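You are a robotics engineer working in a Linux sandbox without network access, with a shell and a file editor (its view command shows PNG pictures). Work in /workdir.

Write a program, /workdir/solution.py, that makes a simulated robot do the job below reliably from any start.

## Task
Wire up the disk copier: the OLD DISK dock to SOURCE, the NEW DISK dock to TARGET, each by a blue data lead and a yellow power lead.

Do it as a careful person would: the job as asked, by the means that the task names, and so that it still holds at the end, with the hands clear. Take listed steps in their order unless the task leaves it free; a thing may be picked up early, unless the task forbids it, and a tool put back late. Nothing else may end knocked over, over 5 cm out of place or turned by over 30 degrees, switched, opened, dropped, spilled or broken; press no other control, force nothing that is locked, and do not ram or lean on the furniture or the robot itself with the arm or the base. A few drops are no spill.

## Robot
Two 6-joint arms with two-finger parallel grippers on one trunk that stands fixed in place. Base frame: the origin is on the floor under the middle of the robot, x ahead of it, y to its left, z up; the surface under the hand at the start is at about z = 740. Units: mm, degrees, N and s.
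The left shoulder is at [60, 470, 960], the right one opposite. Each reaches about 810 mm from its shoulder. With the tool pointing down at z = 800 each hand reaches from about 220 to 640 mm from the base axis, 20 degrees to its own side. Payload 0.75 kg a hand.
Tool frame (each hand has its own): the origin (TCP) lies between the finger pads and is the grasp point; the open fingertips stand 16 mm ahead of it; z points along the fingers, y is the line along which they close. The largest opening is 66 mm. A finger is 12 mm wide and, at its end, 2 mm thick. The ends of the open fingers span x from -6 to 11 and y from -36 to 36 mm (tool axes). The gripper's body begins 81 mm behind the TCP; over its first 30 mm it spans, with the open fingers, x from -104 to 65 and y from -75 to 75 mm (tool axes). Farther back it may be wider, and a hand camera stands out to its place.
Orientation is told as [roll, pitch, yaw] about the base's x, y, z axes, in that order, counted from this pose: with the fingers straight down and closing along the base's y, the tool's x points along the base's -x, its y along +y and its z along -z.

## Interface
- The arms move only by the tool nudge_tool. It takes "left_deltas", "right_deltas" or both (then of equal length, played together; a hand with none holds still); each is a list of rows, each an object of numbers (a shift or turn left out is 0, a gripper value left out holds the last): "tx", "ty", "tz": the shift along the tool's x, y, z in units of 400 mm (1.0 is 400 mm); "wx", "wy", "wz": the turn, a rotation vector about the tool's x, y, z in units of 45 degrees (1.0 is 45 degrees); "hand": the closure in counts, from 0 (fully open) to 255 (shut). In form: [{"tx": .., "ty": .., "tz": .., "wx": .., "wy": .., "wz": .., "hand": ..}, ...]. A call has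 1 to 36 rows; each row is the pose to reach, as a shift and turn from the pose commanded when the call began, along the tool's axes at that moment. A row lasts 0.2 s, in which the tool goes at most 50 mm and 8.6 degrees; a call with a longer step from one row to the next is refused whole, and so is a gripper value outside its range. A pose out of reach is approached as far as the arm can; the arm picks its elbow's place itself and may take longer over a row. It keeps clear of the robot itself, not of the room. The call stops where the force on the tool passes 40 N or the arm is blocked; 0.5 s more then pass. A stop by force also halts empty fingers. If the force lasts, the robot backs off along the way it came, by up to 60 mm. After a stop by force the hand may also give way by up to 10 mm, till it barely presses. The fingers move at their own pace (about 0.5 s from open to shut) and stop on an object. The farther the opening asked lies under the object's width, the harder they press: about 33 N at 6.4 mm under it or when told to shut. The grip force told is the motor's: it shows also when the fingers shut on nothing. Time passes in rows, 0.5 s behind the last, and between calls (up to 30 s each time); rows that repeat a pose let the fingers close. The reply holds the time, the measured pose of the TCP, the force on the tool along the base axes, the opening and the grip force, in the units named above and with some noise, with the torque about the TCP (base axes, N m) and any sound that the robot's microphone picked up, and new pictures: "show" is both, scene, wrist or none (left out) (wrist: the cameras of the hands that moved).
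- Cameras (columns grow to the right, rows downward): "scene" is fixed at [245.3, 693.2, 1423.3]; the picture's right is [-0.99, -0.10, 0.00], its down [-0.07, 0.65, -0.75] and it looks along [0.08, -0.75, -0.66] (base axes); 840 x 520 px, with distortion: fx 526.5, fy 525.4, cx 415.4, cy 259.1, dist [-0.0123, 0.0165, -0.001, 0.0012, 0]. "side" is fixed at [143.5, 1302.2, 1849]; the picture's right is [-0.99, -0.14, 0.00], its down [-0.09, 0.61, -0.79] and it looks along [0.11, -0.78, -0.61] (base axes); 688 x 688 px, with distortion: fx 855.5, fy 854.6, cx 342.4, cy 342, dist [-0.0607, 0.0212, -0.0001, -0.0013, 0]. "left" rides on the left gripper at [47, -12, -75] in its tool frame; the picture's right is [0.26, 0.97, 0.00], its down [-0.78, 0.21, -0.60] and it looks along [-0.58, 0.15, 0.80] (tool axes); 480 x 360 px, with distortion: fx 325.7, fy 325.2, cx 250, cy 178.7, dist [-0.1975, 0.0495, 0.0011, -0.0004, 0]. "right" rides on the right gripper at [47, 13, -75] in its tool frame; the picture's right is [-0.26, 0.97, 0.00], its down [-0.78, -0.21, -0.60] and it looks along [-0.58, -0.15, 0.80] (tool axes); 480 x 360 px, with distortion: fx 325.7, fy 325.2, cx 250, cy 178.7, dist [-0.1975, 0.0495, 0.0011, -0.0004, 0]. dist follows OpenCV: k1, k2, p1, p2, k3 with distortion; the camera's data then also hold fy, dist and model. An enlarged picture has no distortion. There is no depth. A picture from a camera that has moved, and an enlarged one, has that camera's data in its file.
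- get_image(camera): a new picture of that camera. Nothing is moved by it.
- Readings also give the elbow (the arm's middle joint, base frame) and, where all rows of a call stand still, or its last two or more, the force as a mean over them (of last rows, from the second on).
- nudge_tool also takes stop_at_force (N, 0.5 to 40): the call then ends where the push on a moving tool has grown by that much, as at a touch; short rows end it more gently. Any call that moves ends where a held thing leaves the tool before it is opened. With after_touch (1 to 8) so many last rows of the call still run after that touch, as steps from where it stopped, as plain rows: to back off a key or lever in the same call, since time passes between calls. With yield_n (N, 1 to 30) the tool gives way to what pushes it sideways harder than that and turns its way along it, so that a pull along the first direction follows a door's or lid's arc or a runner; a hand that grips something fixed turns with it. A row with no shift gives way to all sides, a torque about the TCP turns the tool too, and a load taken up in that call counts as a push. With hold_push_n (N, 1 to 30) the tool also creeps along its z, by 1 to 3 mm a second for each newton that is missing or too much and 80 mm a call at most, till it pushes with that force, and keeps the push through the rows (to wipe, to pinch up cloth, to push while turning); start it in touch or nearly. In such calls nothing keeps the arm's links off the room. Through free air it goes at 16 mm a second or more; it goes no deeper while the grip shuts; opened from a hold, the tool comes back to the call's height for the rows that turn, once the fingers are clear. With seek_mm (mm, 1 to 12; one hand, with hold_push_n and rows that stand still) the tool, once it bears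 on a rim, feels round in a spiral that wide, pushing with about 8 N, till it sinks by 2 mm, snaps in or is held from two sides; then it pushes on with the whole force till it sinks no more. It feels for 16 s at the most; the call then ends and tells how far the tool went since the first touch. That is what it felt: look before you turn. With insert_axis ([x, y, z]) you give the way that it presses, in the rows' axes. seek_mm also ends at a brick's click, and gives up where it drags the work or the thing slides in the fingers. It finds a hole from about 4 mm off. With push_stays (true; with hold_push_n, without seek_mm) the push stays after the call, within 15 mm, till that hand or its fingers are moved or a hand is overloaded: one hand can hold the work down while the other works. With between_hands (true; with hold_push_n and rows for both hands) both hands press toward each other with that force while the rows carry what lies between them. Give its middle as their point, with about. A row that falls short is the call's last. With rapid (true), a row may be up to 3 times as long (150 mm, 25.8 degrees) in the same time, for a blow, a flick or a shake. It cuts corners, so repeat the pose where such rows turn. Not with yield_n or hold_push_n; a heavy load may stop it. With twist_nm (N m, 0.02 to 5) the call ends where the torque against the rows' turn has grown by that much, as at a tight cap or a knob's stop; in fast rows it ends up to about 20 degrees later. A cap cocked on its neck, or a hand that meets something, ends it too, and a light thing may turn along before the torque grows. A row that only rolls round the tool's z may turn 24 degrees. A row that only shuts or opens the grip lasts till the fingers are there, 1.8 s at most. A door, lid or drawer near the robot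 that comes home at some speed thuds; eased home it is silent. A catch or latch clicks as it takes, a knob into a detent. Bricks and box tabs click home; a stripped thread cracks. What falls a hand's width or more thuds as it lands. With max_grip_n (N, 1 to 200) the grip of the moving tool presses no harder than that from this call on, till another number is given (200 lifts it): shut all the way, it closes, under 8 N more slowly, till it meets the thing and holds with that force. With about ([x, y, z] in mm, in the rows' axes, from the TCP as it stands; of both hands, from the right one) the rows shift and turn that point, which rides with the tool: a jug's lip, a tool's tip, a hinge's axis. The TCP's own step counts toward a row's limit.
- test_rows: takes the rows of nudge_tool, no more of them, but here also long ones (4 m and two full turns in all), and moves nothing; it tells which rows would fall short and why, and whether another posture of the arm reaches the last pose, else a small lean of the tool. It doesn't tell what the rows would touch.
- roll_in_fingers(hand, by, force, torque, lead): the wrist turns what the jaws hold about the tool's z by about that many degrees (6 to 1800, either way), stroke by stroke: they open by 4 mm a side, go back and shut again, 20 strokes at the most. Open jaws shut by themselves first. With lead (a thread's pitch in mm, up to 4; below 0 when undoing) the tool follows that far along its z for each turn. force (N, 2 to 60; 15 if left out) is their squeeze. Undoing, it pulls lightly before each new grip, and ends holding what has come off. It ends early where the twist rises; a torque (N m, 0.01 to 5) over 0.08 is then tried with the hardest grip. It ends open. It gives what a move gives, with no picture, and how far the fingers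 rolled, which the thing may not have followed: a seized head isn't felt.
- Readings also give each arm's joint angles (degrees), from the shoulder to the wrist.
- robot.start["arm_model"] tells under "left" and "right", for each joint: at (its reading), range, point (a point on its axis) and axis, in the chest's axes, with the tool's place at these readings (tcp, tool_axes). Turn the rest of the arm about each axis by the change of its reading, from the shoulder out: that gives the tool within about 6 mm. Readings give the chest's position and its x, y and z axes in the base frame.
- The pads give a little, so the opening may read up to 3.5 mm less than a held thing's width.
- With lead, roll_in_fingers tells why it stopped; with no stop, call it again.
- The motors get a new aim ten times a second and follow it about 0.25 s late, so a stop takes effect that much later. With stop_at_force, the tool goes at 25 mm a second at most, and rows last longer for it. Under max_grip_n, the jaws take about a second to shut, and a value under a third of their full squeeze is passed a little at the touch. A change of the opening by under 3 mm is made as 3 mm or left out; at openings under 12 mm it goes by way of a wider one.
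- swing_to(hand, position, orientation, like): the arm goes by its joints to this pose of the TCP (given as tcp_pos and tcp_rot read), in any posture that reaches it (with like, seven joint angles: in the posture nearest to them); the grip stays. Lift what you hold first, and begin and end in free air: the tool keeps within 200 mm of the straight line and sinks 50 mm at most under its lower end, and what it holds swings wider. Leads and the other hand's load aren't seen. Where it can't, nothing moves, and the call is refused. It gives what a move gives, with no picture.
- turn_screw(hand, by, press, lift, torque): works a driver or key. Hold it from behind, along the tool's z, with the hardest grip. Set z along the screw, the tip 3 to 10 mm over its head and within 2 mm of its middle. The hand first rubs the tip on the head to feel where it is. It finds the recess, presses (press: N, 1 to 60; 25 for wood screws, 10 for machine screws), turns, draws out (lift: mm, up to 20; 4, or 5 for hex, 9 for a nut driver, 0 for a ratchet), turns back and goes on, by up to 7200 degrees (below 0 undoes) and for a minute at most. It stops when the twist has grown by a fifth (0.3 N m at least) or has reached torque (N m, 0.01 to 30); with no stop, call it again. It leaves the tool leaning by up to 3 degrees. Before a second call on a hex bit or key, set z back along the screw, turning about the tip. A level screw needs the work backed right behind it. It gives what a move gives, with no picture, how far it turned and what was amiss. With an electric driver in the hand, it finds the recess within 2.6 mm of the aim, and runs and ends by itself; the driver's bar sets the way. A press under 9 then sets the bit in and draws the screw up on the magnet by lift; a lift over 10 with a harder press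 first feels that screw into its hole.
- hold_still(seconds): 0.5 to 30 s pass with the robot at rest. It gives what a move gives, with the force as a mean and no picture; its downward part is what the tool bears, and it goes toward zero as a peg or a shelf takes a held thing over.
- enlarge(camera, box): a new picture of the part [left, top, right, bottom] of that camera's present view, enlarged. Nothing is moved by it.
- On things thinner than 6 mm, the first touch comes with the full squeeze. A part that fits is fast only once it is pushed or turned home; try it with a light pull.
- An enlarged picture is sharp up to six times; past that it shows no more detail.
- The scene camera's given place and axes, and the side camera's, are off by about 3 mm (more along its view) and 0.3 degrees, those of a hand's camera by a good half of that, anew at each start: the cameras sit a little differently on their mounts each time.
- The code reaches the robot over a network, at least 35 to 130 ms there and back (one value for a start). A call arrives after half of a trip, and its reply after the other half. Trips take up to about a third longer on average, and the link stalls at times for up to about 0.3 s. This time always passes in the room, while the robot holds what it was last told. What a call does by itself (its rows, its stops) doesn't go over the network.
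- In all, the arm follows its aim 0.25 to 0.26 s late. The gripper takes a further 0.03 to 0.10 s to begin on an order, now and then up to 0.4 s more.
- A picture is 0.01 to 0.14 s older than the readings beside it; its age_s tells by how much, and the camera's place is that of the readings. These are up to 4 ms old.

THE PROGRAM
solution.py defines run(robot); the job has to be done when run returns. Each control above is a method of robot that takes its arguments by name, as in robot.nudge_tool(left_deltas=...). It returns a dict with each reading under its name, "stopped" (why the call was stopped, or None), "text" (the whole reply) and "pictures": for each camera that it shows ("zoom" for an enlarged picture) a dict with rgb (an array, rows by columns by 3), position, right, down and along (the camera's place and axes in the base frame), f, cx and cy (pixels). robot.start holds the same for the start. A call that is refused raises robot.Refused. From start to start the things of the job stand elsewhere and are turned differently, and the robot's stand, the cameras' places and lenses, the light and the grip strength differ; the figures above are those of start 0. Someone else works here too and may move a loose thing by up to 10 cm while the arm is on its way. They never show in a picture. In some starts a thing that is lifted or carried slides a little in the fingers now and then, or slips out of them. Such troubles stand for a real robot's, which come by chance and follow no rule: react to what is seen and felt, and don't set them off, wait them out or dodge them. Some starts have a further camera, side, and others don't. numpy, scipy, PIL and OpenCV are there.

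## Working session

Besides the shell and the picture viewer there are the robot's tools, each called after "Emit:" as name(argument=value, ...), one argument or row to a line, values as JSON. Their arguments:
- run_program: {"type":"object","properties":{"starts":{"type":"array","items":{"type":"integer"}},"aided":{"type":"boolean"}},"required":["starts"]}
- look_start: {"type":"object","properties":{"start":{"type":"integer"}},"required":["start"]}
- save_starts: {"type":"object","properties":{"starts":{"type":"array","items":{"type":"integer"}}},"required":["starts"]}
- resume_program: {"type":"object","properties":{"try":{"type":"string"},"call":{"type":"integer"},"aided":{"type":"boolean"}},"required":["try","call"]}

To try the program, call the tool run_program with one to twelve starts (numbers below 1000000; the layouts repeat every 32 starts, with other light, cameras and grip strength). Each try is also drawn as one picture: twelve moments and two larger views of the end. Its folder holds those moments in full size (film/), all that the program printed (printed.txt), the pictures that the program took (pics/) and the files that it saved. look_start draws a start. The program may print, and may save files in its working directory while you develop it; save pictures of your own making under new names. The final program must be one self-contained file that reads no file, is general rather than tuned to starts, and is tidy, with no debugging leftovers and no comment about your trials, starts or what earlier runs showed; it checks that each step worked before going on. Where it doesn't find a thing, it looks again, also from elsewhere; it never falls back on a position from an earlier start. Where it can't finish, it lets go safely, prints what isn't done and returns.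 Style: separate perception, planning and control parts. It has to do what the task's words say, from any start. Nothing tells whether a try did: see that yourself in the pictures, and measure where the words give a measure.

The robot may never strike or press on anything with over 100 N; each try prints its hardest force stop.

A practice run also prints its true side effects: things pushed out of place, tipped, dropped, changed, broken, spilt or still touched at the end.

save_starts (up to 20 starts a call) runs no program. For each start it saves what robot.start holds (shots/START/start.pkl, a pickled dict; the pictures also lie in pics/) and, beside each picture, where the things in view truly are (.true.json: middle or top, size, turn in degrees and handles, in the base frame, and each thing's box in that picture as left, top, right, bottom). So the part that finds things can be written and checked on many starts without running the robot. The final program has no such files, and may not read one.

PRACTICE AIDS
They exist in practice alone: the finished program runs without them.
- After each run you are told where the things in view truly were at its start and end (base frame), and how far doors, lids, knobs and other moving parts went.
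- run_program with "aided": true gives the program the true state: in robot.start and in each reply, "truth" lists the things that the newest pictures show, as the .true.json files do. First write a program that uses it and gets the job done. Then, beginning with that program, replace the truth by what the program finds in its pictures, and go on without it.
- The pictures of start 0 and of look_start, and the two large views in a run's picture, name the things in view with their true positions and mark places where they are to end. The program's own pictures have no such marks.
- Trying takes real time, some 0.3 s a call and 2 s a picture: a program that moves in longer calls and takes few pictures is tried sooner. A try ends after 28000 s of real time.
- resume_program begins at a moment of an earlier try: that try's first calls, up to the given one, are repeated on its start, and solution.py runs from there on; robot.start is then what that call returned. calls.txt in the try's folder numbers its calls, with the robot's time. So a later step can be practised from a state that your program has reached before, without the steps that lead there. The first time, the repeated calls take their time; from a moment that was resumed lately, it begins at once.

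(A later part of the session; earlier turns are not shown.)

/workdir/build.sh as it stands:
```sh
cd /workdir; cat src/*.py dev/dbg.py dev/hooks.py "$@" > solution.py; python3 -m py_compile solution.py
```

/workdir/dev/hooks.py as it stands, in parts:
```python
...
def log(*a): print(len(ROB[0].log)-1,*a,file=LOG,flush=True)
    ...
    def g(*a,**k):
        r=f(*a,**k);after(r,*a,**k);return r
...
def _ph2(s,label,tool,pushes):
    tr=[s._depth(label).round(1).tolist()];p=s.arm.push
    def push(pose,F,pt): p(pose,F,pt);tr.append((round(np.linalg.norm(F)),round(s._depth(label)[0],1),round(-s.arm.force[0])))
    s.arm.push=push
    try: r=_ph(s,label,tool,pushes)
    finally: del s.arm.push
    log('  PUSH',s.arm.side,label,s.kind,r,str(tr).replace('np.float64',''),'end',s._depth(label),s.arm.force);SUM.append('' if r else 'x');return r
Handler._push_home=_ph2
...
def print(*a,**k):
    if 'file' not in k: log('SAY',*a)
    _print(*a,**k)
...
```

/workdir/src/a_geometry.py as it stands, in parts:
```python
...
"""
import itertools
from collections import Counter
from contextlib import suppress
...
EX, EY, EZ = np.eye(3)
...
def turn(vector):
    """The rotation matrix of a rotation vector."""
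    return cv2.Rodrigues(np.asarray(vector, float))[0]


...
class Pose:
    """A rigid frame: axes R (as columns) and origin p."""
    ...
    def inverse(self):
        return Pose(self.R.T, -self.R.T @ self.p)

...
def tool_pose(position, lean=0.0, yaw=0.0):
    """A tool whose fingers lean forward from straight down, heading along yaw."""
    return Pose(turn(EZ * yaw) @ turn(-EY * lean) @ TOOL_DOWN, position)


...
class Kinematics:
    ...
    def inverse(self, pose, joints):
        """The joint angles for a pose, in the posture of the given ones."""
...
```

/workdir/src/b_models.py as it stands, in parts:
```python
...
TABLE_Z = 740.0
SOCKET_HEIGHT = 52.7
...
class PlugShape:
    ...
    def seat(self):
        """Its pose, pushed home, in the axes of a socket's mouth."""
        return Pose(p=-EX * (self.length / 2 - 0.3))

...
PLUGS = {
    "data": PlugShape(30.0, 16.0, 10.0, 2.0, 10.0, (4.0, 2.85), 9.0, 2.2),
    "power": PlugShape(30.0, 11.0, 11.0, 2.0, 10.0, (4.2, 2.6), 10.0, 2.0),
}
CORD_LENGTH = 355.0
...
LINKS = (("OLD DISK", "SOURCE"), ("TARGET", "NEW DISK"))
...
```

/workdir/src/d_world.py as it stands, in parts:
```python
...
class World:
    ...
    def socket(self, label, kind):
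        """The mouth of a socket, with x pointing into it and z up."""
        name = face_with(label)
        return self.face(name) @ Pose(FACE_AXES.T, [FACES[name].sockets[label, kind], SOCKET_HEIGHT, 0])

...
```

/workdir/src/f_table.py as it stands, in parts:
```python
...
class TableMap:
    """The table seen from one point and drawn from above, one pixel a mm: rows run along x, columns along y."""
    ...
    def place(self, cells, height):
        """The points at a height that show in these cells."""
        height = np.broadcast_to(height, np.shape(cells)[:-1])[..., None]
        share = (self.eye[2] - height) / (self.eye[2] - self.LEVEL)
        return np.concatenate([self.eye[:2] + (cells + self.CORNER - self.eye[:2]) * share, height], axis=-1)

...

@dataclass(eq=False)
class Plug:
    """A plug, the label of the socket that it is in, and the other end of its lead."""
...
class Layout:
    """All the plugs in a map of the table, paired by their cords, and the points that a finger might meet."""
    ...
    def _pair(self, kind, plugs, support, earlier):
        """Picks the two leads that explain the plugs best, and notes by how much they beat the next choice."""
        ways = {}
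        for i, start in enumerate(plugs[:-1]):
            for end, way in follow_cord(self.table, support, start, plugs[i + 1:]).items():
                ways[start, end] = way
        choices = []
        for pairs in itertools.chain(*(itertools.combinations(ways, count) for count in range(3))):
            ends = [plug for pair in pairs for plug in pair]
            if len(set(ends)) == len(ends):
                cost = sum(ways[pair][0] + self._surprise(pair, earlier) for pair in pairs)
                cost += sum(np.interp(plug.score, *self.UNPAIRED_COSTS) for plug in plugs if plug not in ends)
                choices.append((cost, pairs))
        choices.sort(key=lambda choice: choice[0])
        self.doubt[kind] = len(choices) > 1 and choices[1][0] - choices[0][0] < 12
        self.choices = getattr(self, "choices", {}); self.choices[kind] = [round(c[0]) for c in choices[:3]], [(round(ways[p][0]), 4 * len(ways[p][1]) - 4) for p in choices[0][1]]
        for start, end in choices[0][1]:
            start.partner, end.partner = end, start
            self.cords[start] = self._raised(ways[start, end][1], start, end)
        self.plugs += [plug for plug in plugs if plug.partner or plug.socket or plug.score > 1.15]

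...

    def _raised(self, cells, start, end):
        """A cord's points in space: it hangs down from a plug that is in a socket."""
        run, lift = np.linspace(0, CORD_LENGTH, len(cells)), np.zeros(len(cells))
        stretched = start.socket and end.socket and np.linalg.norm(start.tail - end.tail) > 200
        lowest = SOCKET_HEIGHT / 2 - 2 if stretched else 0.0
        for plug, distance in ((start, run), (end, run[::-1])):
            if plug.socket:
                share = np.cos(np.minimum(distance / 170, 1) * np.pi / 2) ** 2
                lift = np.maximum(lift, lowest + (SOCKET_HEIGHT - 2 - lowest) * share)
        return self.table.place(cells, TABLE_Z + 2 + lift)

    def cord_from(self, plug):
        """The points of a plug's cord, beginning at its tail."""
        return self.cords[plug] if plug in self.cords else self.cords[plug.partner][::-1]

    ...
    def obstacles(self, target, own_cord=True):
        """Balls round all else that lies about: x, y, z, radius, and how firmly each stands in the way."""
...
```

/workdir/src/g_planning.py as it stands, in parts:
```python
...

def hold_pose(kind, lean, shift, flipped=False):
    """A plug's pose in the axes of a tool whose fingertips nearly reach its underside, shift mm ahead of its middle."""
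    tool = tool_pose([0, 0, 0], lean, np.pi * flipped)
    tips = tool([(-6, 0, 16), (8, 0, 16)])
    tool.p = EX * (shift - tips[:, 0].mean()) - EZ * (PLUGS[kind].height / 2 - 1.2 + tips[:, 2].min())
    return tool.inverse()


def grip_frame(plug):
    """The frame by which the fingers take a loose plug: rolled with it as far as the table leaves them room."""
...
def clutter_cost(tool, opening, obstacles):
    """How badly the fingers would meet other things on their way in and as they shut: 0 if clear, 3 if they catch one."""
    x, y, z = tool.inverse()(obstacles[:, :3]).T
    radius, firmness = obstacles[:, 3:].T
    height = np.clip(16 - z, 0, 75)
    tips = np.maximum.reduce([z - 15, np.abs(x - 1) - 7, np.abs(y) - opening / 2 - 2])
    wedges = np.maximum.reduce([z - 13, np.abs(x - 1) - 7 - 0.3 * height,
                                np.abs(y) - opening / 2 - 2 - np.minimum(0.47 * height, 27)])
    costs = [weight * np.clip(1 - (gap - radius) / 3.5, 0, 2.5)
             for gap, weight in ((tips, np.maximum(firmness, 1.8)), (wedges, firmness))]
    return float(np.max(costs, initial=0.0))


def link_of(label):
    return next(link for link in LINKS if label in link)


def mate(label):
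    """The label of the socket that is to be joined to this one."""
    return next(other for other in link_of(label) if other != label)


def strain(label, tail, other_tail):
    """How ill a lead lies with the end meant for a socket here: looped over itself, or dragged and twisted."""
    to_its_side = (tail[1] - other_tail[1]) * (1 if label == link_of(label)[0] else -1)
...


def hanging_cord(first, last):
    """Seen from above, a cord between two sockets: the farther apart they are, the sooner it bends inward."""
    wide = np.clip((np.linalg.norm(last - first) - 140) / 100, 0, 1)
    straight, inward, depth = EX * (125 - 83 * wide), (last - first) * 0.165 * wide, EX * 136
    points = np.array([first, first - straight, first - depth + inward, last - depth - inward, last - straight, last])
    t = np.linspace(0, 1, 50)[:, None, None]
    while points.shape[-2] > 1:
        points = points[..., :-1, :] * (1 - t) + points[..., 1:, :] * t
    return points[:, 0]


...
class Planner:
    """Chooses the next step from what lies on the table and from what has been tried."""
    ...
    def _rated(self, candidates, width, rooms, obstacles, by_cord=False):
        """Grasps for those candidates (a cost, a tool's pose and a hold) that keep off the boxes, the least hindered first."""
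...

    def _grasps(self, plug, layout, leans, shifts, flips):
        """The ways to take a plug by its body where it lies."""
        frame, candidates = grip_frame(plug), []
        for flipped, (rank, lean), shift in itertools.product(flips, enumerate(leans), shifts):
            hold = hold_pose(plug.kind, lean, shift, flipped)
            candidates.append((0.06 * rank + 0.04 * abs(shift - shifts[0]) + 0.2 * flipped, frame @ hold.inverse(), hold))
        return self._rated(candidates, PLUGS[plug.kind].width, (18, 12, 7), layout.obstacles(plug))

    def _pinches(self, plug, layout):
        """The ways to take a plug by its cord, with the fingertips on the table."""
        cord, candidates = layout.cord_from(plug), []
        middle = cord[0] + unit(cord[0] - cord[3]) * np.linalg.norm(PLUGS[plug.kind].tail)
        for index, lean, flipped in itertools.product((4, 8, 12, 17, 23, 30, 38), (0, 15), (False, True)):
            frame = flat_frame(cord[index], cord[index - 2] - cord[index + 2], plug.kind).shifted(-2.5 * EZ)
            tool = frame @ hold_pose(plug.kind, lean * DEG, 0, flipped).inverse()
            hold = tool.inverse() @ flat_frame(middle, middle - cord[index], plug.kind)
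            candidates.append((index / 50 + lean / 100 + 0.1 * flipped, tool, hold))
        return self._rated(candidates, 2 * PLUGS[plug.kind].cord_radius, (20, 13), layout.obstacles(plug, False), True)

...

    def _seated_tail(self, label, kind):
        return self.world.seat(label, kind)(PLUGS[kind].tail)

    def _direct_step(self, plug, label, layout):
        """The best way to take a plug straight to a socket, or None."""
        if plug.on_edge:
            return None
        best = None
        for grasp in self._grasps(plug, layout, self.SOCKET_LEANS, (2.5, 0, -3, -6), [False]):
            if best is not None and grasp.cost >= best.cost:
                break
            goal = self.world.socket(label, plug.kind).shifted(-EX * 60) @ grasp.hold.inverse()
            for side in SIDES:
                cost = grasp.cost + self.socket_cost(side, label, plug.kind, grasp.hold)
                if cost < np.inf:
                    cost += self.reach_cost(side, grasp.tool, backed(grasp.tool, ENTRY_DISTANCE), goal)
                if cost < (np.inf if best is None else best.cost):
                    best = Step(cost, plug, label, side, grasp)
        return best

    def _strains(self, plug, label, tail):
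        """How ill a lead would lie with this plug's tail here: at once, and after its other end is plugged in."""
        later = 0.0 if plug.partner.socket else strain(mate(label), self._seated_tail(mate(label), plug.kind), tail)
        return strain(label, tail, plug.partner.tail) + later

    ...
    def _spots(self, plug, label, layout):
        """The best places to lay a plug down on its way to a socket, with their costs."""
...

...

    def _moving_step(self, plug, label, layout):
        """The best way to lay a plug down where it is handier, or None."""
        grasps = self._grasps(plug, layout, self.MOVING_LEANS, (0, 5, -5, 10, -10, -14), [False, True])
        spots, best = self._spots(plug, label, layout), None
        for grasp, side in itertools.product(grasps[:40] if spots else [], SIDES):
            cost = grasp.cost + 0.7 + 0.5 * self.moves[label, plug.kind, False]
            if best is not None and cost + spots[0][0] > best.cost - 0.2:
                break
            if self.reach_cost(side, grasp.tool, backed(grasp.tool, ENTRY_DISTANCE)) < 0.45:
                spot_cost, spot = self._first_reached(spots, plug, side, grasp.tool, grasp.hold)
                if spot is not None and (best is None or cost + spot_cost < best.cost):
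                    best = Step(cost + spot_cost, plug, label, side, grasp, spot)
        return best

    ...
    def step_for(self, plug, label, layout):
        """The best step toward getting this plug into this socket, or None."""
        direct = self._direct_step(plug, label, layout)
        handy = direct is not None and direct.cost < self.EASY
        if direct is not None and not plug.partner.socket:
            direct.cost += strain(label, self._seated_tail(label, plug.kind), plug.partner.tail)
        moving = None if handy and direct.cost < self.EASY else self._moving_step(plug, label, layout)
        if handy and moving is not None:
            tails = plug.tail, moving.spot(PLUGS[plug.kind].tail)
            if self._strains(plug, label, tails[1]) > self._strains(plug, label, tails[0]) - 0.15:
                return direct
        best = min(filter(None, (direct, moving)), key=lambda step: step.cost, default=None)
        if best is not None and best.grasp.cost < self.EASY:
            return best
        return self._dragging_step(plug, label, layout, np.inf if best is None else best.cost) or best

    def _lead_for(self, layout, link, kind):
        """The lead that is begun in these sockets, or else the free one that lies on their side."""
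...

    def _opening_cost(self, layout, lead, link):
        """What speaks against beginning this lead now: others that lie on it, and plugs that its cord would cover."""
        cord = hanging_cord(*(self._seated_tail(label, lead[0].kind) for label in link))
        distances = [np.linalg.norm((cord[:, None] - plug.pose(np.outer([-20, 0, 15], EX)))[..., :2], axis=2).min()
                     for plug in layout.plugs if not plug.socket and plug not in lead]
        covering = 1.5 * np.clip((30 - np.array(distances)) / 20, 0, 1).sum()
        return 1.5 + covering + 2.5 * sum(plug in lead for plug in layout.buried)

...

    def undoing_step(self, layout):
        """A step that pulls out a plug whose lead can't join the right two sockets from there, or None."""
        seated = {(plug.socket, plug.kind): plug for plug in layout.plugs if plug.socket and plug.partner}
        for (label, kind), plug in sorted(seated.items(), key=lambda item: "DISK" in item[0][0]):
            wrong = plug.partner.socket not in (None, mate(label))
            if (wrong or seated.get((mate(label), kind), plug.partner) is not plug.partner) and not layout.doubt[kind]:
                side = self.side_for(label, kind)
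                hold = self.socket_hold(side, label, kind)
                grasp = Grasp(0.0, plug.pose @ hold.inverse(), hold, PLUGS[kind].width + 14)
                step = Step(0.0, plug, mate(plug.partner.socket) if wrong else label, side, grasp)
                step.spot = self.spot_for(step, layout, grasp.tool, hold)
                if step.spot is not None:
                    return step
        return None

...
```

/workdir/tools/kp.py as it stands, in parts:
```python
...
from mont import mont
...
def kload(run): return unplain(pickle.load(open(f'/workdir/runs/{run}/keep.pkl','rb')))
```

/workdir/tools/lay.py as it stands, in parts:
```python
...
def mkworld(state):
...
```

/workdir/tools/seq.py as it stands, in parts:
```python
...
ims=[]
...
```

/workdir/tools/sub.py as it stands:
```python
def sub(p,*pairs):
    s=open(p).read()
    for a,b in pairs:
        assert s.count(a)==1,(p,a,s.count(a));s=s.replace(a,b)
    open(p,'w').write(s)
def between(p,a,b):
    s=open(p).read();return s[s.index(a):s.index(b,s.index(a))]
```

View /workdir/v.png

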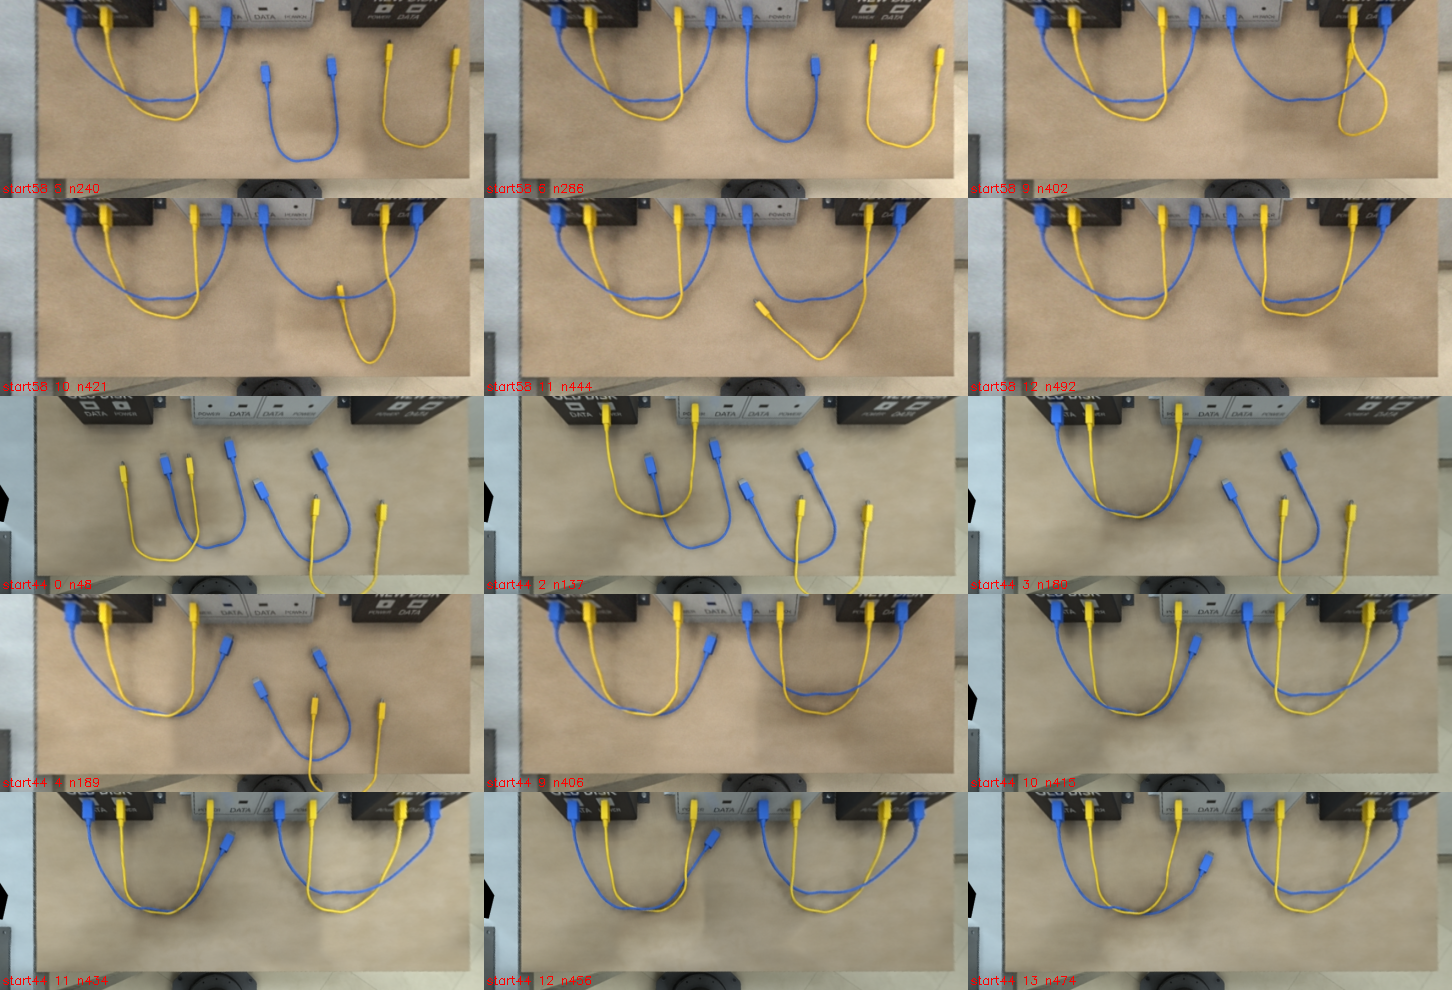

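```bash
cd /workdir && python3 - <<'E'
import sys;sys.path[:0]=['tools']
from sub import *
sub('src/a_geometry.py',("import itertools\n","import copy\nimport itertools\n"))
sub('src/f_table.py',
 (between('src/f_table.py',"    def _raised(self","    def cord_from"),
'''    def with_lead(self, start, end, cord):
        """This layout with one more lead, whose cord is given as seen from above."""
        other = copy.copy(self)
        other.plugs = [*self.plugs, start, end]
        other.cords = {**self.cords, start: np.c_[cord[:, :2], cord_heights(start, end, len(cord))]}
        return other

'''),
 ("""            self.cords[start] = self._raised(ways[start, end][1], start, end)
""","""            cells = ways[start, end][1]
            self.cords[start] = self.table.place(cells, cord_heights(start, end, len(cells)))
"""),
 ("@dataclass\nclass Crossing:",'''def cord_heights(start, end, count):
    """The heights of evenly spaced points of a cord: it hangs down from a plug that is in a socket."""
    run, lift = np.linspace(0, CORD_LENGTH, count), np.zeros(count)
    stretched = start.socket and end.socket and np.linalg.norm(start.tail - end.tail) > 200
    lowest = SOCKET_HEIGHT / 2 - 2 if stretched else 0.0
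    for plug, distance in ((start, run), (end, run[::-1])):
        if plug.socket:
            share = np.cos(np.minimum(distance / 170, 1) * np.pi / 2) ** 2
            lift = np.maximum(lift, lowest + (SOCKET_HEIGHT - 2 - lowest) * share)
    return TABLE_Z + 2 + lift


@dataclass
class Crossing:'''))
sub('src/g_planning.py',
 (between('src/g_planning.py',"def hold_pose","    tool = tool_pose([0, 0, 0], lean"),
'''def hold_pose(kind, lean, shift, flipped=False, rise=1.2):
    """A plug's pose in the axes of a tool whose fingertips are shift ahead of its middle, rise over its underside."""
'''),
 ("PLUGS[kind].height / 2 - 1.2 + tips","PLUGS[kind].height / 2 - rise + tips"),
 ("tips = np.maximum.reduce([z - 15, ","tips = np.maximum.reduce([1.6 * (z - 15.5), "),
 ("t = np.linspace(0, 1, 50)","t = np.linspace(0, 1, 90)"),
 (between('src/g_planning.py',"    def _grasps(self","    def _pinches"),
'''    def _body_grasps(self, plug, layout, holds):
        """The ways to take a plug where it lies, for holds that are given with their costs."""
        frame = grip_frame(plug)
        candidates = [(cost, frame @ hold.inverse(), hold) for cost, hold in holds]
        return self._rated(candidates, PLUGS[plug.kind].width, (18, 12, 7), layout.obstacles(plug))

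    def _socket_grasps(self, plug, layout):
        """The ways to take a plug so that it can be pushed home."""
        holds = [(0.06 * rank + 0.04 * (2.5 - shift), hold_pose(plug.kind, lean, shift))
                 for rank, lean in enumerate(self.SOCKET_LEANS) for shift in (2.5, 0, -3, -6)]
        return self._body_grasps(plug, layout, holds)

    def _moving_grasps(self, plug, layout):
        """The ways to take a plug just to move it; a high grip stays above a cord that lies against it."""
        holds = []
        for flipped, shift in itertools.product((False, True), (0, 5, -5, 10, -10, -14)):
            cost = 0.04 * abs(shift) + 0.2 * flipped
            holds += [(cost + 0.06 * rank, hold_pose(plug.kind, lean, shift, flipped))
                      for rank, lean in enumerate(self.MOVING_LEANS)]
            if abs(shift) <= 5:
                holds.append((cost + 0.4, hold_pose(plug.kind, 0, shift, flipped, rise=4.8)))
        return self._body_grasps(plug, layout, holds)

'''),
 ("self._grasps(plug, layout, self.SOCKET_LEANS, (2.5, 0, -3, -6), [False])","self._socket_grasps(plug, layout)"),
 ('''    def _moving_step(self, plug, label, layout):
        """The best way to lay a plug down where it is handier, or None."""
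        grasps = self._grasps(plug, layout, self.MOVING_LEANS, (0, 5, -5, 10, -10, -14), [False, True])
        spots, best = self._spots(plug, label, layout), None
''','''    def _moving_step(self, plug, label, layout, spots):
        """The best way to lay a plug down on one of the spots, or None."""
        grasps, best = self._moving_grasps(plug, layout), None
'''),
 ("""        moving = None if handy and direct.cost < self.EASY else self._moving_step(plug, label, layout)
""","""        if handy and direct.cost < self.EASY:
            return direct
        moving = self._moving_step(plug, label, layout, self._spots(plug, label, layout))
"""),
 (between('src/g_planning.py',"    def _opening_cost","    def undoing_step"),
'''    def _foreseen(self, layout, link, kind):
        """The layout with a lead hanging between the sockets of a link."""
        ends = [Plug(kind, self.world.seat(label, kind), socket=label) for label in link]
        return layout.with_lead(*ends, hanging_cord(ends[0].tail, ends[1].tail))

    def _hindrance(self, plug, layout, foreseen):
        """How much harder a plug is to take in a foreseen layout than it is now."""
        later, now = (min([grasp.cost for grasp in self._socket_grasps(plug, each)[:1]] + [3.0])
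                      for each in (foreseen, layout))
        return later - now

    def _opening_cost(self, layout, lead, link):
        """What speaks against beginning this lead now: others that lie on it, and plugs that it would be over."""
        foreseen = self._foreseen(layout, link, lead[0].kind)
        hindrance = sum(self._hindrance(plug, layout, foreseen)
                        for plug in layout.plugs if not plug.socket and plug not in lead)
        return 1.5 + 0.7 * hindrance + 2.5 * sum(plug in lead for plug in layout.buried)

    def _clearing_step(self, step, wishes, layout):
        """A step that first takes a plug away which the lead of the given step would hang over, or None."""
        foreseen = self._foreseen(layout, link_of(step.label), step.plug.kind)
        for _, plug, label in wishes:
            untouched = plug not in (step.plug, step.plug.partner) and not self.moves[label, plug.kind, False]
            if untouched and self._hindrance(plug, layout, foreseen) > 1.3:
                spots = [(cost, spot) for cost, spot in self._spots(plug, label, foreseen)
                         if self._hindrance(replace(plug, pose=spot), layout, foreseen) < 0.5]
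                moving = self._moving_step(plug, label, layout, spots)
                if moving is not None and moving.grasp.cost < self.EASY and moving.cost < 2.5:
                    return moving
        return None

    def next_step(self, layout, near_link):
        """The best step of all, or None. A lead that is begun comes first, and then those of the nearer link."""
        wishes = []
        for link, kind in itertools.product(LINKS, PLUGS):
            lead = self._lead_for(layout, link, kind) or []
            loose = [plug for plug in lead if not plug.socket]
            if len(loose) == 1:
                wishes.append((0.0, loose[0], mate(loose[0].partner.socket)))
            elif loose:
                cost = self._opening_cost(layout, lead, link) + 0.8 * (link != near_link)
                wishes += [(cost, plug, label) for plug, label in zip(lead, link)]
        best = None
        for cost, plug, label in sorted(wishes, key=lambda wish: wish[0]):
            step = self.step_for(plug, label, layout) if best is None or cost < best.cost else None
            if step is not None and (best is None or step.cost + cost < best.cost):
                best = replace(step, cost=step.cost + cost)
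        if best is None or best.plug.partner.socket:
            return best
        return self._clearing_step(best, wishes, layout) or best

'''))
E
cat tools/replan.py; sh build.sh; mkdir -p bak/src027w && cp src/*.py bak/src027w/
```

```text
import sys,time;sys.path[:0]=['/workdir/tools']
from near import *
def ang(H): return np.round(turn_vector(H.R@turn(EY*np.pi))/DEG,1)
def st(r): return r and (round(float(r.cost),2),r.plug.kind,r.plug.pose.p.round().tolist()[:2],r.side,r.label,r.spot and (r.spot.p.round().tolist()[:2],round(np.arctan2(r.spot.R[1,0],r.spot.R[0,0])/DEG)),'CORD' if r.grasp.by_cord else '',r.grasp.hold.p.round().tolist(),float(ang(r.grasp.hold)[1]),r.grasp.opening,round(float(r.grasp.cost),2))
for a in sys.argv[1:]:
    run,_,sel=a.partition(':');M=[k for k in kload(run) if k['tag']=='map']
    for i in ([int(x) for x in sel.split(',')] if sel else range(len(M))):
        m=M[i];w=mkworld(m['state']);L=Layout(TableMap(list(zip(m['views'],m['cams']))),w);t=time.time()
        print(run,i,st(Planner(w).next_step(L,LINKS[m['views'][0].side=='right'])),round(time.time()-t,1))
```

```bash
cd /workdir && cat > tools/replan2.py <<'E'
import sys,time,re;sys.path[:0]=['/workdir/tools']
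from lay import *
def st(r): return r and '%.1f %s%s>%s%s%s g%.1f'%(r.cost,r.plug.kind[0],r.plug.pose.p[:2].round().astype(int).tolist(),r.label[0],' @%s'%r.spot.p[:2].round().astype(int).tolist() if r.spot else '',' CORD' if r.grasp.by_cord else ' HIGH' if abs(r.grasp.hold.p[2]-(16+4.8-PLUGS[r.plug.kind].height/2))<.01 else '',r.grasp.cost)
for a in sys.argv[1:]:
    run,_,sel=a.partition(':');M=[k for k in kload(run) if k['tag']=='map']
    blocks=re.split(r'\n\d+ MAP ',open(f'runs/{run}/log.txt').read())[1:]
    for i in ([int(x) for x in sel.split(',')] if sel else range(len(M))):
        b=blocks[i];old=re.search(r"STEP \(([\d.]+), '(\w)\w+', array\(\[ *(\d+)\., +(-?\d+)\.,.*?'(?:left|right)', '(\w)[\w ]+', (None|\(array)(.*)",b)
        if not old or (not sel and float(old[1])<1.0): continue
        m=M[i];w=mkworld(m['state']);L=Layout(TableMap(list(zip(m['views'],m['cams']))),w)
        for k,x,y in re.findall(r'lower (\w+) \[ *(\d+)\. +(-?\d+)\.',b): L.buried.append(min([p for p in L.plugs if p.kind==k],key=lambda p:np.hypot(*(p.pose.p[:2]-[int(x),int(y)]))))
        t=time.time();r=Planner(w).next_step(L,LINKS[m['views'][0].side=='right'])
        same=r and r.plug.kind[0]==old[2] and abs(r.plug.pose.p[1]-int(old[4]))<8 and (r.spot is None)==(old[6]=='None') and r.grasp.by_cord==('CORD' in old[7]) and 'HIGH' not in st(r)
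        if sel or not same: print(run[4:],i,'old',old[1],old[2],old[3],old[4],old[5],'' if old[6]=='None' else 'CORD' if 'CORD' in old[7] else 'move','| new',st(r),'%.0fs'%(time.time()-t),flush=True)
E
(timeout 570 python3 tools/replan2.py 026_start68:0,1,2,5,6 026_start44 026_start58 026_start60 026_start61 026_start75 026_start62 > /tmp/r1.txt 2>&1 &) ; timeout 570 python3 tools/replan2.py 026_start52 026_start54 026_start42 025_start21 025_start23 025_start25 025_start27 022_start32 022_start37 022_start38 022_start39 022_start47 022_start49 022_start50 022_start51 > /tmp/r2.txt 2>&1; cat /tmp/r1.txt /tmp/r2.txt
```

```text
start68 0 old 3.36 d 380 -17 S  | new 2.3 d[421, 37]>T @[377, -56] g0.0 3s
start68 1 old 0.0 d 434 92 O  | new 0.0 d[434, 92]>O g0.0 1s
start68 2 old 1.54 p 457 162 S  | new 1.5 p[457, 162]>S g0.0 1s
start68 5 old 3.08 p 398 -212 N  | new 0.8 d[463, -75]>N @[427, -157] g0.0 2s
start68 6 old 2.57 p 377 -97 T  | new 1.5 p[377, -97]>T @[377, -68] HIGH g0.8 0s
start58 5 old 2.29 d 426 -33 T  | new 2.3 p[464, -257]>T g0.0 1s
start60 0 old 3.0 p 406 186 S  | new 3.0 d[454, -42]>T g0.0 1s
start60 2 old 4.8 p 417 -124 T  | new 3.0 d[454, -42]>T g0.0 1s
start60 5 old 3.22 d 375 -48 S  | new 2.9 d[466, -159]>N g1.2 2s
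start61 5 old 3.91 p 428 -145 T  | new 1.3 p[428, -145]>T @[429, -71] g0.0 2s
start61 6 old 3.27 p 430 -142 T  | new 1.1 p[430, -142]>T @[429, -51] g0.0 3s
start54 0 old 1.68 p 377 192 S  | new 1.7 d[398, 153]>O g0.0 1s
start23 0 old 1.86 p 354 196 S  | new 1.5 d[436, 139]>O g0.0 1s
start23 7 old 1.56 d 438 -30 T  | new 1.6 d[414, -149]>N g0.0 0s
start25 0 old 1.85 p 422 234 S  | new 3.2 d[359, 47]>O @[374, 147] g0.0 2s
start25 4 old 2.78 p 344 -222 T  | new 0.7 d[393, -38]>T @[374, -31] g0.0 2s
start27 0 old 2.74 p 436 223 S  | new 3.1 p[404, -234]>T g0.0 2s
start32 0 old 1.74 p 466 224 S  | new 0.7 p[467, 224]>S @[426, 108] g0.0 3s
start32 2 old 2.94 d 433 24 O move | new 3.3 d[394, -92]>S g0.1 1s
start37 3 old 1.59 d 419 35 S  | new 1.9 d[438, 266]>O g0.4 1s
start39 4 old 3.8 d 428 49 T  | new 0.7 p[459, -173]>N @[355, -170] g0.0 2s
start39 5 old 3.0 d 429 55 T  | new 0.7 p[458, -168]>N @[355, -170] g0.0 2s
start39 8 old 2.04 p 461 -170 N  | new 2.3 p[461, -171]>N @[421, -116] CORD g0.8 0s
start47 3 old 1.57 d 462 29 S  | new 3.2 d[462, 29]>S @[417, 33] CORD g1.7 1s
start47 8 old 1.57 d 443 -164 N  | new 1.9 d[403, -51]>T g0.4 0s
start47 10 old 7.56 d 471 24 S  | new 7.3 d[471, 24]>S @[429, 21] CORD g4.7 1s
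start47 11 old 7.23 d 470 24 S move | new 6.3 d[470, 24]>S @[425, 21] CORD g4.0 1s
```

```bash
cd /workdir && cat > tools/hind.py <<'E'
import sys;sys.path[:0]=['/workdir/tools']
from lay import *
for a in sys.argv[1:]:
    run,_,sel=a.partition(':');M=[k for k in kload(run) if k['tag']=='map']
    for i in map(int,sel.split(',')):
        m=M[i];w=mkworld(m['state']);L=Layout(TableMap(list(zip(m['views'],m['cams']))),w);P=Planner(w);print(run,i)
        loose=[p for p in L.plugs if not p.socket]
        print('  now',[(p.kind[0],*p.pose.p[:2].astype(int).tolist(),round(min([g.cost for g in P._socket_grasps(p,L)[:1]]+[9]),1)) for p in loose])
        for link,kind in itertools.product(LINKS,PLUGS):
            lead=P._lead_for(L,link,kind) or []
            if lead and not any(p.socket for p in lead):
                F=P._foreseen(L,link,kind);print('  ',link[0],kind,[round(P._hindrance(p,L,F),1) if p not in lead else '-' for p in loose])
E
python3 tools/hind.py 026_start44:0,2,3 022_start47:0,2,3 026_start60:0 026_start61:2 026_start75:0,2 026_start68:0,5 | sed 's/np.float64//g'; python3 tools/seq.py 022_start47:0,2,3,4,10 026_start60:0 026_start61:0,2,3 026_start75:0,2,3
```

```text
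026_start44 0
  now [('d', 433, 147, 0.0), ('d', 442, -131, 0.0), ('d', 463, 31, 0.0), ('d', 387, -24, 0.0), ('p', 416, 223, 0.0), ('p', 355, -123, 0.0), ('p', 430, 103, 0.0), ('p', 345, -242, 0.0)]
   OLD DISK data ['-', 0.0, '-', 0.0, 3.0, 0.0, 0.2, 0.0]
   OLD DISK power [0.0, 0.0, 0.9, 0.0, '-', 0.0, '-', 0.0]
   TARGET data [0.0, '-', 0.0, '-', 0.0, 0.0, 0.0, 0.0]
   TARGET power [0.0, 0.3, 0.0, 0.0, 0.0, '-', 0.0, '-']
026_start44 2
  now [('d', 433, 146, 0.0), ('d', 462, 29, 0.8), ('d', 442, -134, 0.0), ('d', 387, -26, 0.0), ('p', 354, -125, 0.0), ('p', 345, -246, 0.0)]
   OLD DISK data ['-', '-', 0.0, 0.0, 0.0, 0.0]
   TARGET data [0.0, 0.0, '-', '-', 0.0, 0.0]
   TARGET power [0.0, 0.0, 0.1, 0.0, '-', '-']
026_start44 3
  now [('d', 467, 36, 4.3), ('d', 441, -133, 0.0), ('d', 387, -25, 0.0), ('p', 355, -124, 0.0), ('p', 344, -244, 0.0)]
   TARGET data [0.0, '-', '-', 0.0, 0.0]
   TARGET power [0.0, 0.2, 0.0, '-', '-']
022_start47 0
  now [('d', 462, 145, 0.0), ('d', 402, -50, 0.0), ('d', 459, 27, 0.0), ('d', 442, -162, 0.0), ('p', 383, 191, 0.0), ('p', 325, 300, 0.0), ('p', 420, -237, 0.0), ('p', 488, -334, 0.0)]
   OLD DISK data ['-', 0.0, '-', 0.0, 3.0, 0.0, 0.0, 0.0]
   OLD DISK power [0.0, 0.0, 1.0, 0.0, '-', '-', 0.0, 0.0]
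   TARGET data [0.0, '-', 0.0, '-', 0.0, 0.0, 3.0, 0.0]
   TARGET power [0.0, 1.1, 0.0, 0.9, 0.0, 0.0, '-', '-']
022_start47 2
  now [('d', 461, 147, 0.0), ('d', 459, 28, 0.7), ('d', 401, -49, 0.0), ('d', 440, -162, 0.0), ('p', 417, -237, 0.0), ('p', 486, -332, 0.0)]
   OLD DISK data ['-', '-', 0.0, 0.0, 0.0, 0.0]
   TARGET data [0.0, 0.0, '-', '-', 3.0, 0.0]
   TARGET power [0.0, 0.0, 1.1, 0.9, '-', '-']
022_start47 3
  now [('d', 441, -164, 0.0), ('d', 401, -51, 0.0), ('d', 462, 29, 3.9), ('p', 418, -239, 0.0), ('p', 487, -334, 0.0)]
   TARGET data ['-', '-', 0.0, 3.0, 0.0]
   TARGET power [0.9, 1.1, 0.0, '-', '-']
026_start60 0
  now [('d', 453, -41, 0.0), ('d', 379, 73, 0.0), ('d', 458, -161, 0.0), ('d', 371, -47, 2.7), ('p', 406, 185, 0.0), ('p', 388, 306, 0.0), ('p', 416, -124, 0.0), ('p', 373, -236, 0.0)]
   OLD DISK data [0.0, '-', 0.0, '-', 1.2, 0.0, 0.0, 0.0]
   OLD DISK power [0.0, 3.0, 0.0, 0.0, '-', '-', 0.0, 0.0]
   TARGET data ['-', 0.0, '-', 0.3, 0.0, 0.0, 0.2, 0.6]
   TARGET power [1.1, 0.0, 0.0, 0.0, 0.0, 0.0, '-', '-']
026_start61 2
  now [('d', 442, -13, 0.0), ('d', 387, 159, 1.7), ('d', 407, 41, 0.0), ('d', 406, 100, 0.0), ('p', 428, -145, 0.0), ('p', 429, -265, 0.0)]
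   OLD DISK data [0.0, '-', '-', 0.0, 0.0, 0.0]
   TARGET data ['-', 0.0, 1.9, '-', 3.0, 0.0]
   TARGET power [2.9, 0.0, 1.2, 0.0, '-', '-']
026_start75 0
  now [('d', 411, -143, 0.0), ('d', 408, -23, 0.0), ('d', 414, 133, 2.5), ('d', 369, 22, 0.0), ('p', 419, 259, 0.0), ('p', 485, 158, 0.2), ('p', 393, -207, 0.0), ('p', 399, -327, 0.0)]
   OLD DISK data [0.0, 0.0, '-', '-', 2.3, 0.0, 0.0, 0.0]
   OLD DISK power [0.0, 0.0, 0.0, 0.0, '-', '-', 0.0, 0.0]
   TARGET data ['-', '-', 0.0, 0.0, 0.0, 0.0, 3.0, 0.0]
   TARGET power [0.4, 0.0, 0.0, 0.0, 0.0, 0.0, '-', '-']
026_start75 2
  now [('d', 408, -24, 0.0), ('d', 412, -145, 0.0), ('d', 369, 21, 0.0), ('d', 415, 134, 4.5), ('p', 394, -210, 0.0), ('p', 399, -330, 0.0)]
   OLD DISK data [0.0, 0.0, '-', '-', 0.0, 0.0]
   TARGET data ['-', '-', 0.0, 0.0, 3.0, 0.0]
   TARGET power [0.0, 0.2, 0.0, 0.0, '-', '-']
026_start68 0
  now [('d', 420, 37, 0.0), ('d', 379, -16, 0.0), ('d', 432, 91, 0.0), ('d', 463, -75, 0.0), ('p', 374, -94, 1.6), ('p', 457, 161, 0.0), ('p', 397, 266, 0.0), ('p', 395, -210, 0.0)]
   OLD DISK data [1.8, '-', '-', 0.0, 0.0, 0.0, 1.0, 0.0]
   OLD DISK power [0.5, 0.0, 2.0, 0.0, 0.0, '-', '-', 0.0]
   TARGET data ['-', 0.0, 0.0, '-', 0.0, 0.0, 0.0, 3.0]
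   TARGET power [0.0, 0.0, 0.0, 3.0, '-', 0.0, 0.0, '-']
026_start68 5
  now [('d', 463, -75, 0.0), ('d', 420, 35, 2.0), ('p', 397, -212, 0.0), ('p', 376, -92, 1.7)]
   TARGET data ['-', '-', 3.0, 0.0]
   TARGET power [3.0, 0.0, '-', '-']
```

View /workdir/v.png

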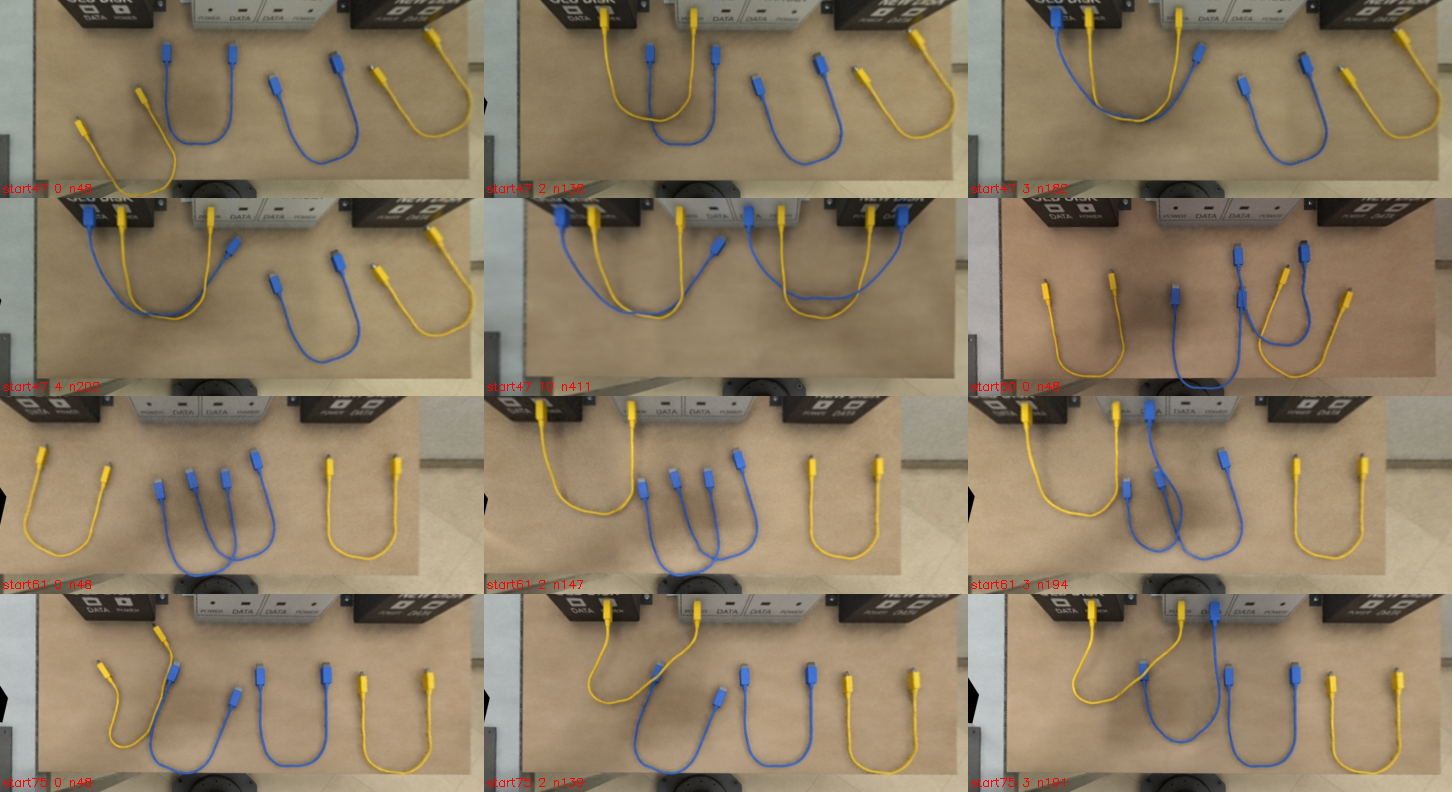

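```bash
cd /workdir && python3 - <<'E'
import sys;sys.path[:0]=['tools']
from sub import *
sub('src/f_table.py',
 (between('src/f_table.py',"    def with_lead(self","    def cord_from"),
'''    def plus(self, plugs, cords=()):
        """This layout with further plugs and cords."""
        other = copy.copy(self)
        other.plugs, other.cords = self.plugs + plugs, {**self.cords, **dict(cords)}
        return other

'''))
sub('src/g_planning.py',
 ("def _body_grasps(self, plug, layout, holds):","def _body_grasps(self, plug, obstacles, holds):"),
 ("(18, 12, 7), layout.obstacles(plug))","(18, 12, 7), obstacles)"),
 ("def _socket_grasps(self, plug, layout):","def _socket_grasps(self, plug, obstacles):"),
 ("(2.5, 0, -3, -6)]\n        return self._body_grasps(plug, layout, holds)","(2.5, 0, -3, -6)]\n        return self._body_grasps(plug, obstacles, holds)"),
 ("def _moving_grasps(self, plug, layout):","def _moving_grasps(self, plug, obstacles):"),
 ("rise=4.8)))\n        return self._body_grasps(plug, layout, holds)","rise=4.8)))\n        return self._body_grasps(plug, obstacles, holds)"),
 ("for grasp in self._socket_grasps(plug, layout):","for grasp in self._socket_grasps(plug, layout.obstacles(plug)):"),
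 ("self._moving_grasps(plug, layout), None","self._moving_grasps(plug, layout.obstacles(plug)), None"),
 (between('src/g_planning.py',"    def _seated_tail","    def _direct_step"),
'''    def _seated(self, label, kind):
        return Plug(kind, self.world.seat(label, kind), socket=label)

'''),
 ("strain(mate(label), self._seated_tail(mate(label), plug.kind), tail)","strain(mate(label), self._seated(mate(label), plug.kind).tail, tail)"),
 ("strain(label, self._seated_tail(label, plug.kind), plug.partner.tail)","strain(label, self._seated(label, plug.kind).tail, plug.partner.tail)"),
 (between('src/g_planning.py',"    def _foreseen","    def _opening_cost"),
'''    def _foreseen(self, layout, link, kind):
        """The layout with a lead hanging between the sockets of a link."""
        start, end = (self._seated(label, kind) for label in link)
        cord = hanging_cord(start.tail, end.tail)
        return layout.plus([start, end], {start: np.c_[cord[:, :2], cord_heights(start, end, len(cord))]})

    def _difficulty(self, plug, layout, pose):
        """How hard a plug would be to take to a socket if it had this pose: from 0 to 3."""
        grasps = self._socket_grasps(replace(plug, pose=pose), layout.obstacles(plug, own_cord=False))
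        return min([grasp.cost for grasp in grasps[:1]] + [3.0])

    def _hindrance(self, plug, layout, foreseen):
        """How much harder a plug is to take in a foreseen layout than it is now."""
        return self._difficulty(plug, foreseen, plug.pose) - self._difficulty(plug, layout, plug.pose)

    def _partner_difficulty(self, plug, label, layout):
        """How hard a lead's other end will be to take once this one has gone to its socket and swung it round."""
        seated, partner = self._seated(label, plug.kind), plug.partner
        swing = np.clip((plug.pose.p - seated.pose.p)[1] / 250, -0.5, 0.5)
        return self._difficulty(partner, layout.plus([seated]), partner.pose @ Pose(turn(EZ * swing)))

'''),
 ("if self._hindrance(replace(plug, pose=spot), layout, foreseen) < 0.5]","if self._difficulty(plug, foreseen, spot) < 0.3]"),
 ("wishes += [(cost, plug, label) for plug, label in zip(lead, link)]",
  "wishes += [(cost + 0.7 * self._partner_difficulty(plug, label, layout), plug, label)\n                           for plug, label in zip(lead, link)]"),
)
E
grep -n "_seated_tail" src/*.py; sh build.sh
(timeout 570 python3 tools/replan2.py 026_start68:0,5,6 026_start44 026_start58 026_start60 026_start61 026_start75 026_start62 021_start9 021_start13 021_start14 021_start16 021_start24 > /tmp/r1.txt 2>&1 &) ; timeout 570 python3 tools/replan2.py 026_start52 026_start54 026_start42 025_start21 025_start23 025_start25 025_start27 022_start32 022_start37 022_start38 022_start39 022_start47 022_start49 022_start50 022_start51 > /tmp/r2.txt 2>&1; cat /tmp/r1.txt /tmp/r2.txt | cut -c1-120
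```

```text
start68 0 old 3.36 d 380 -17 S  | new 2.3 d[421, 37]>T @[377, -56] g0.0 2s
start68 5 old 3.08 p 398 -212 N  | new 0.8 d[463, -75]>N @[427, -157] g0.0 2s
start68 6 old 2.57 p 377 -97 T  | new 1.5 p[377, -97]>T @[377, -68] HIGH g0.8 0s
start44 2 old 1.5 d 434 147 O  | new 2.3 d[463, 29]>S g0.8 1s
start58 5 old 2.29 d 426 -33 T  | new 2.3 p[464, -257]>T g0.0 0s
start58 8 old 3.64 p 401 -328 N  | new 5.7 p[464, -257]>T g4.1 1s
start60 0 old 3.0 p 406 186 S  | new 3.0 d[454, -42]>T g0.0 1s
start60 2 old 4.8 p 417 -124 T  | new 3.0 d[454, -42]>T g0.0 1s
start60 5 old 3.22 d 375 -48 S  | new 5.0 d[466, -159]>N g1.2 3s
start60 6 old 2.43 d 375 -50 S  | new 4.3 d[379, 71]>O @[315, 97] CORD g0.2 2s
start60 9 old 3.82 d 465 -158 N  | new 5.8 d[441, -46]>T g2.8 1s
start60 10 old 3.16 d 466 -159 N  | new 5.0 d[442, -45]>T g2.8 1s
start61 2 old 3.07 d 408 41 S  | new 3.5 d[388, 160]>O @[429, 258] g1.2 2s
start61 5 old 3.91 p 428 -145 T  | new 1.3 p[428, -145]>T @[429, -71] g0.0 2s
start61 6 old 3.27 p 430 -142 T  | new 1.1 p[430, -142]>T @[429, -51] g0.0 2s
start75 2 old 1.5 d 370 21 S  | new 2.4 p[395, -211]>T g0.0 1s
start62 9 old 3.48 d 425 136 O  | new 4.4 d[454, -88]>S @[427, 2] CORD g0.8 1s
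start9 0 old 1.5 d 423 153 O  | new 2.7 p[359, -108]>T g0.0 1s
start9 2 old 1.5 p 446 97 S  | new 2.9 p[359, -106]>T g0.0 1s
start13 2 old 4.09 d 410 -12 T  | new 4.9 d[430, 33]>O @[432, 163] g0.1 1s
start13 3 old 3.27 d 412 -10 T  | new 4.3 p[385, -180]>T g0.0 2s
start13 6 old 3.08 d 431 35 O move | new 4.3 p[385, -181]>T @[431, -127] g1.3 2s
start13 7 old 2.28 d 429 33 O move | new 3.4 p[364, -175]>T g0.3 1s
start13 8 old 3.21 d 435 163 O  | new 2.6 p[363, -175]>T g0.3 1s
start13 10 old 3.2 p 348 -295 N  | new 2.6 p[363, -174]>T g0.3 0s
start13 11 old 2.42 p 350 -295 N  | new 3.1 p[385, -180]>T @[330, -139] CORD g0.2 1s
start13 12 old 1.69 p 384 -180 T  | new 1.5 p[385, -180]>T @[327, -141] CORD g0.1 0s
start52 7 old 2.23 d 426 -27 T  | new 2.4 d[400, -145]>N g0.5 0s
start54 0 old 1.68 p 377 192 S  | new 1.7 d[398, 153]>O g0.0 1s
start54 2 old 1.5 d 397 151 O  | new 1.5 d[399, 30]>S g0.0 1s
start23 0 old 1.86 p 354 196 S  | new 1.5 d[436, 139]>O g0.0 1s
start23 2 old 1.5 d 436 139 O  | new 1.5 d[408, 21]>S g0.0 1s
start25 0 old 1.85 p 422 234 S  | new 0.8 d[359, 47]>O @[374, 147] g0.0 2s
start25 2 old 3.15 d 313 -67 S  | new 3.5 d[357, 47]>O @[373, 167] g1.2 1s
start25 4 old 2.78 p 344 -222 T  | new 0.7 d[393, -38]>T @[374, -31] g0.0 2s
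start25 7 old 1.5 d 419 -152 N  | new 2.2 d[393, -32]>T g0.7 0s
start27 0 old 2.74 p 436 223 S  | new 3.1 p[404, -234]>T g0.0 2s
start27 2 old 2.77 d 347 -68 S  | new 3.2 p[405, -238]>T g0.0 2s
start32 0 old 1.74 p 466 224 S  | new 0.7 p[467, 224]>S @[426, 108] g0.0 3s
start37 2 old 1.5 d 386 150 O  | new 1.6 d[414, 32]>S g0.1 1s
start37 3 old 1.59 d 419 35 S  | new 2.2 d[438, 266]>O g0.4 1s
start39 4 old 3.8 d 428 49 T  | new 0.7 p[459, -173]>N @[355, -170] g0.0 1s
start39 5 old 3.0 d 429 55 T  | new 0.7 p[458, -168]>N @[355, -170] g0.0 1s
start39 8 old 2.04 p 461 -170 N  | new 2.3 p[461, -171]>N @[421, -116] CORD g0.8 1s
start47 2 old 1.5 d 462 147 O  | new 2.2 d[460, 28]>S g0.7 1s
start47 3 old 1.57 d 462 29 S  | new 3.2 d[462, 29]>S @[417, 33] CORD g1.7 1s
start47 8 old 1.57 d 443 -164 N  | new 2.2 d[403, -51]>T g0.4 0s
start47 10 old 7.56 d 471 24 S  | new 7.3 d[471, 24]>S @[429, 21] CORD g4.7 1s
```

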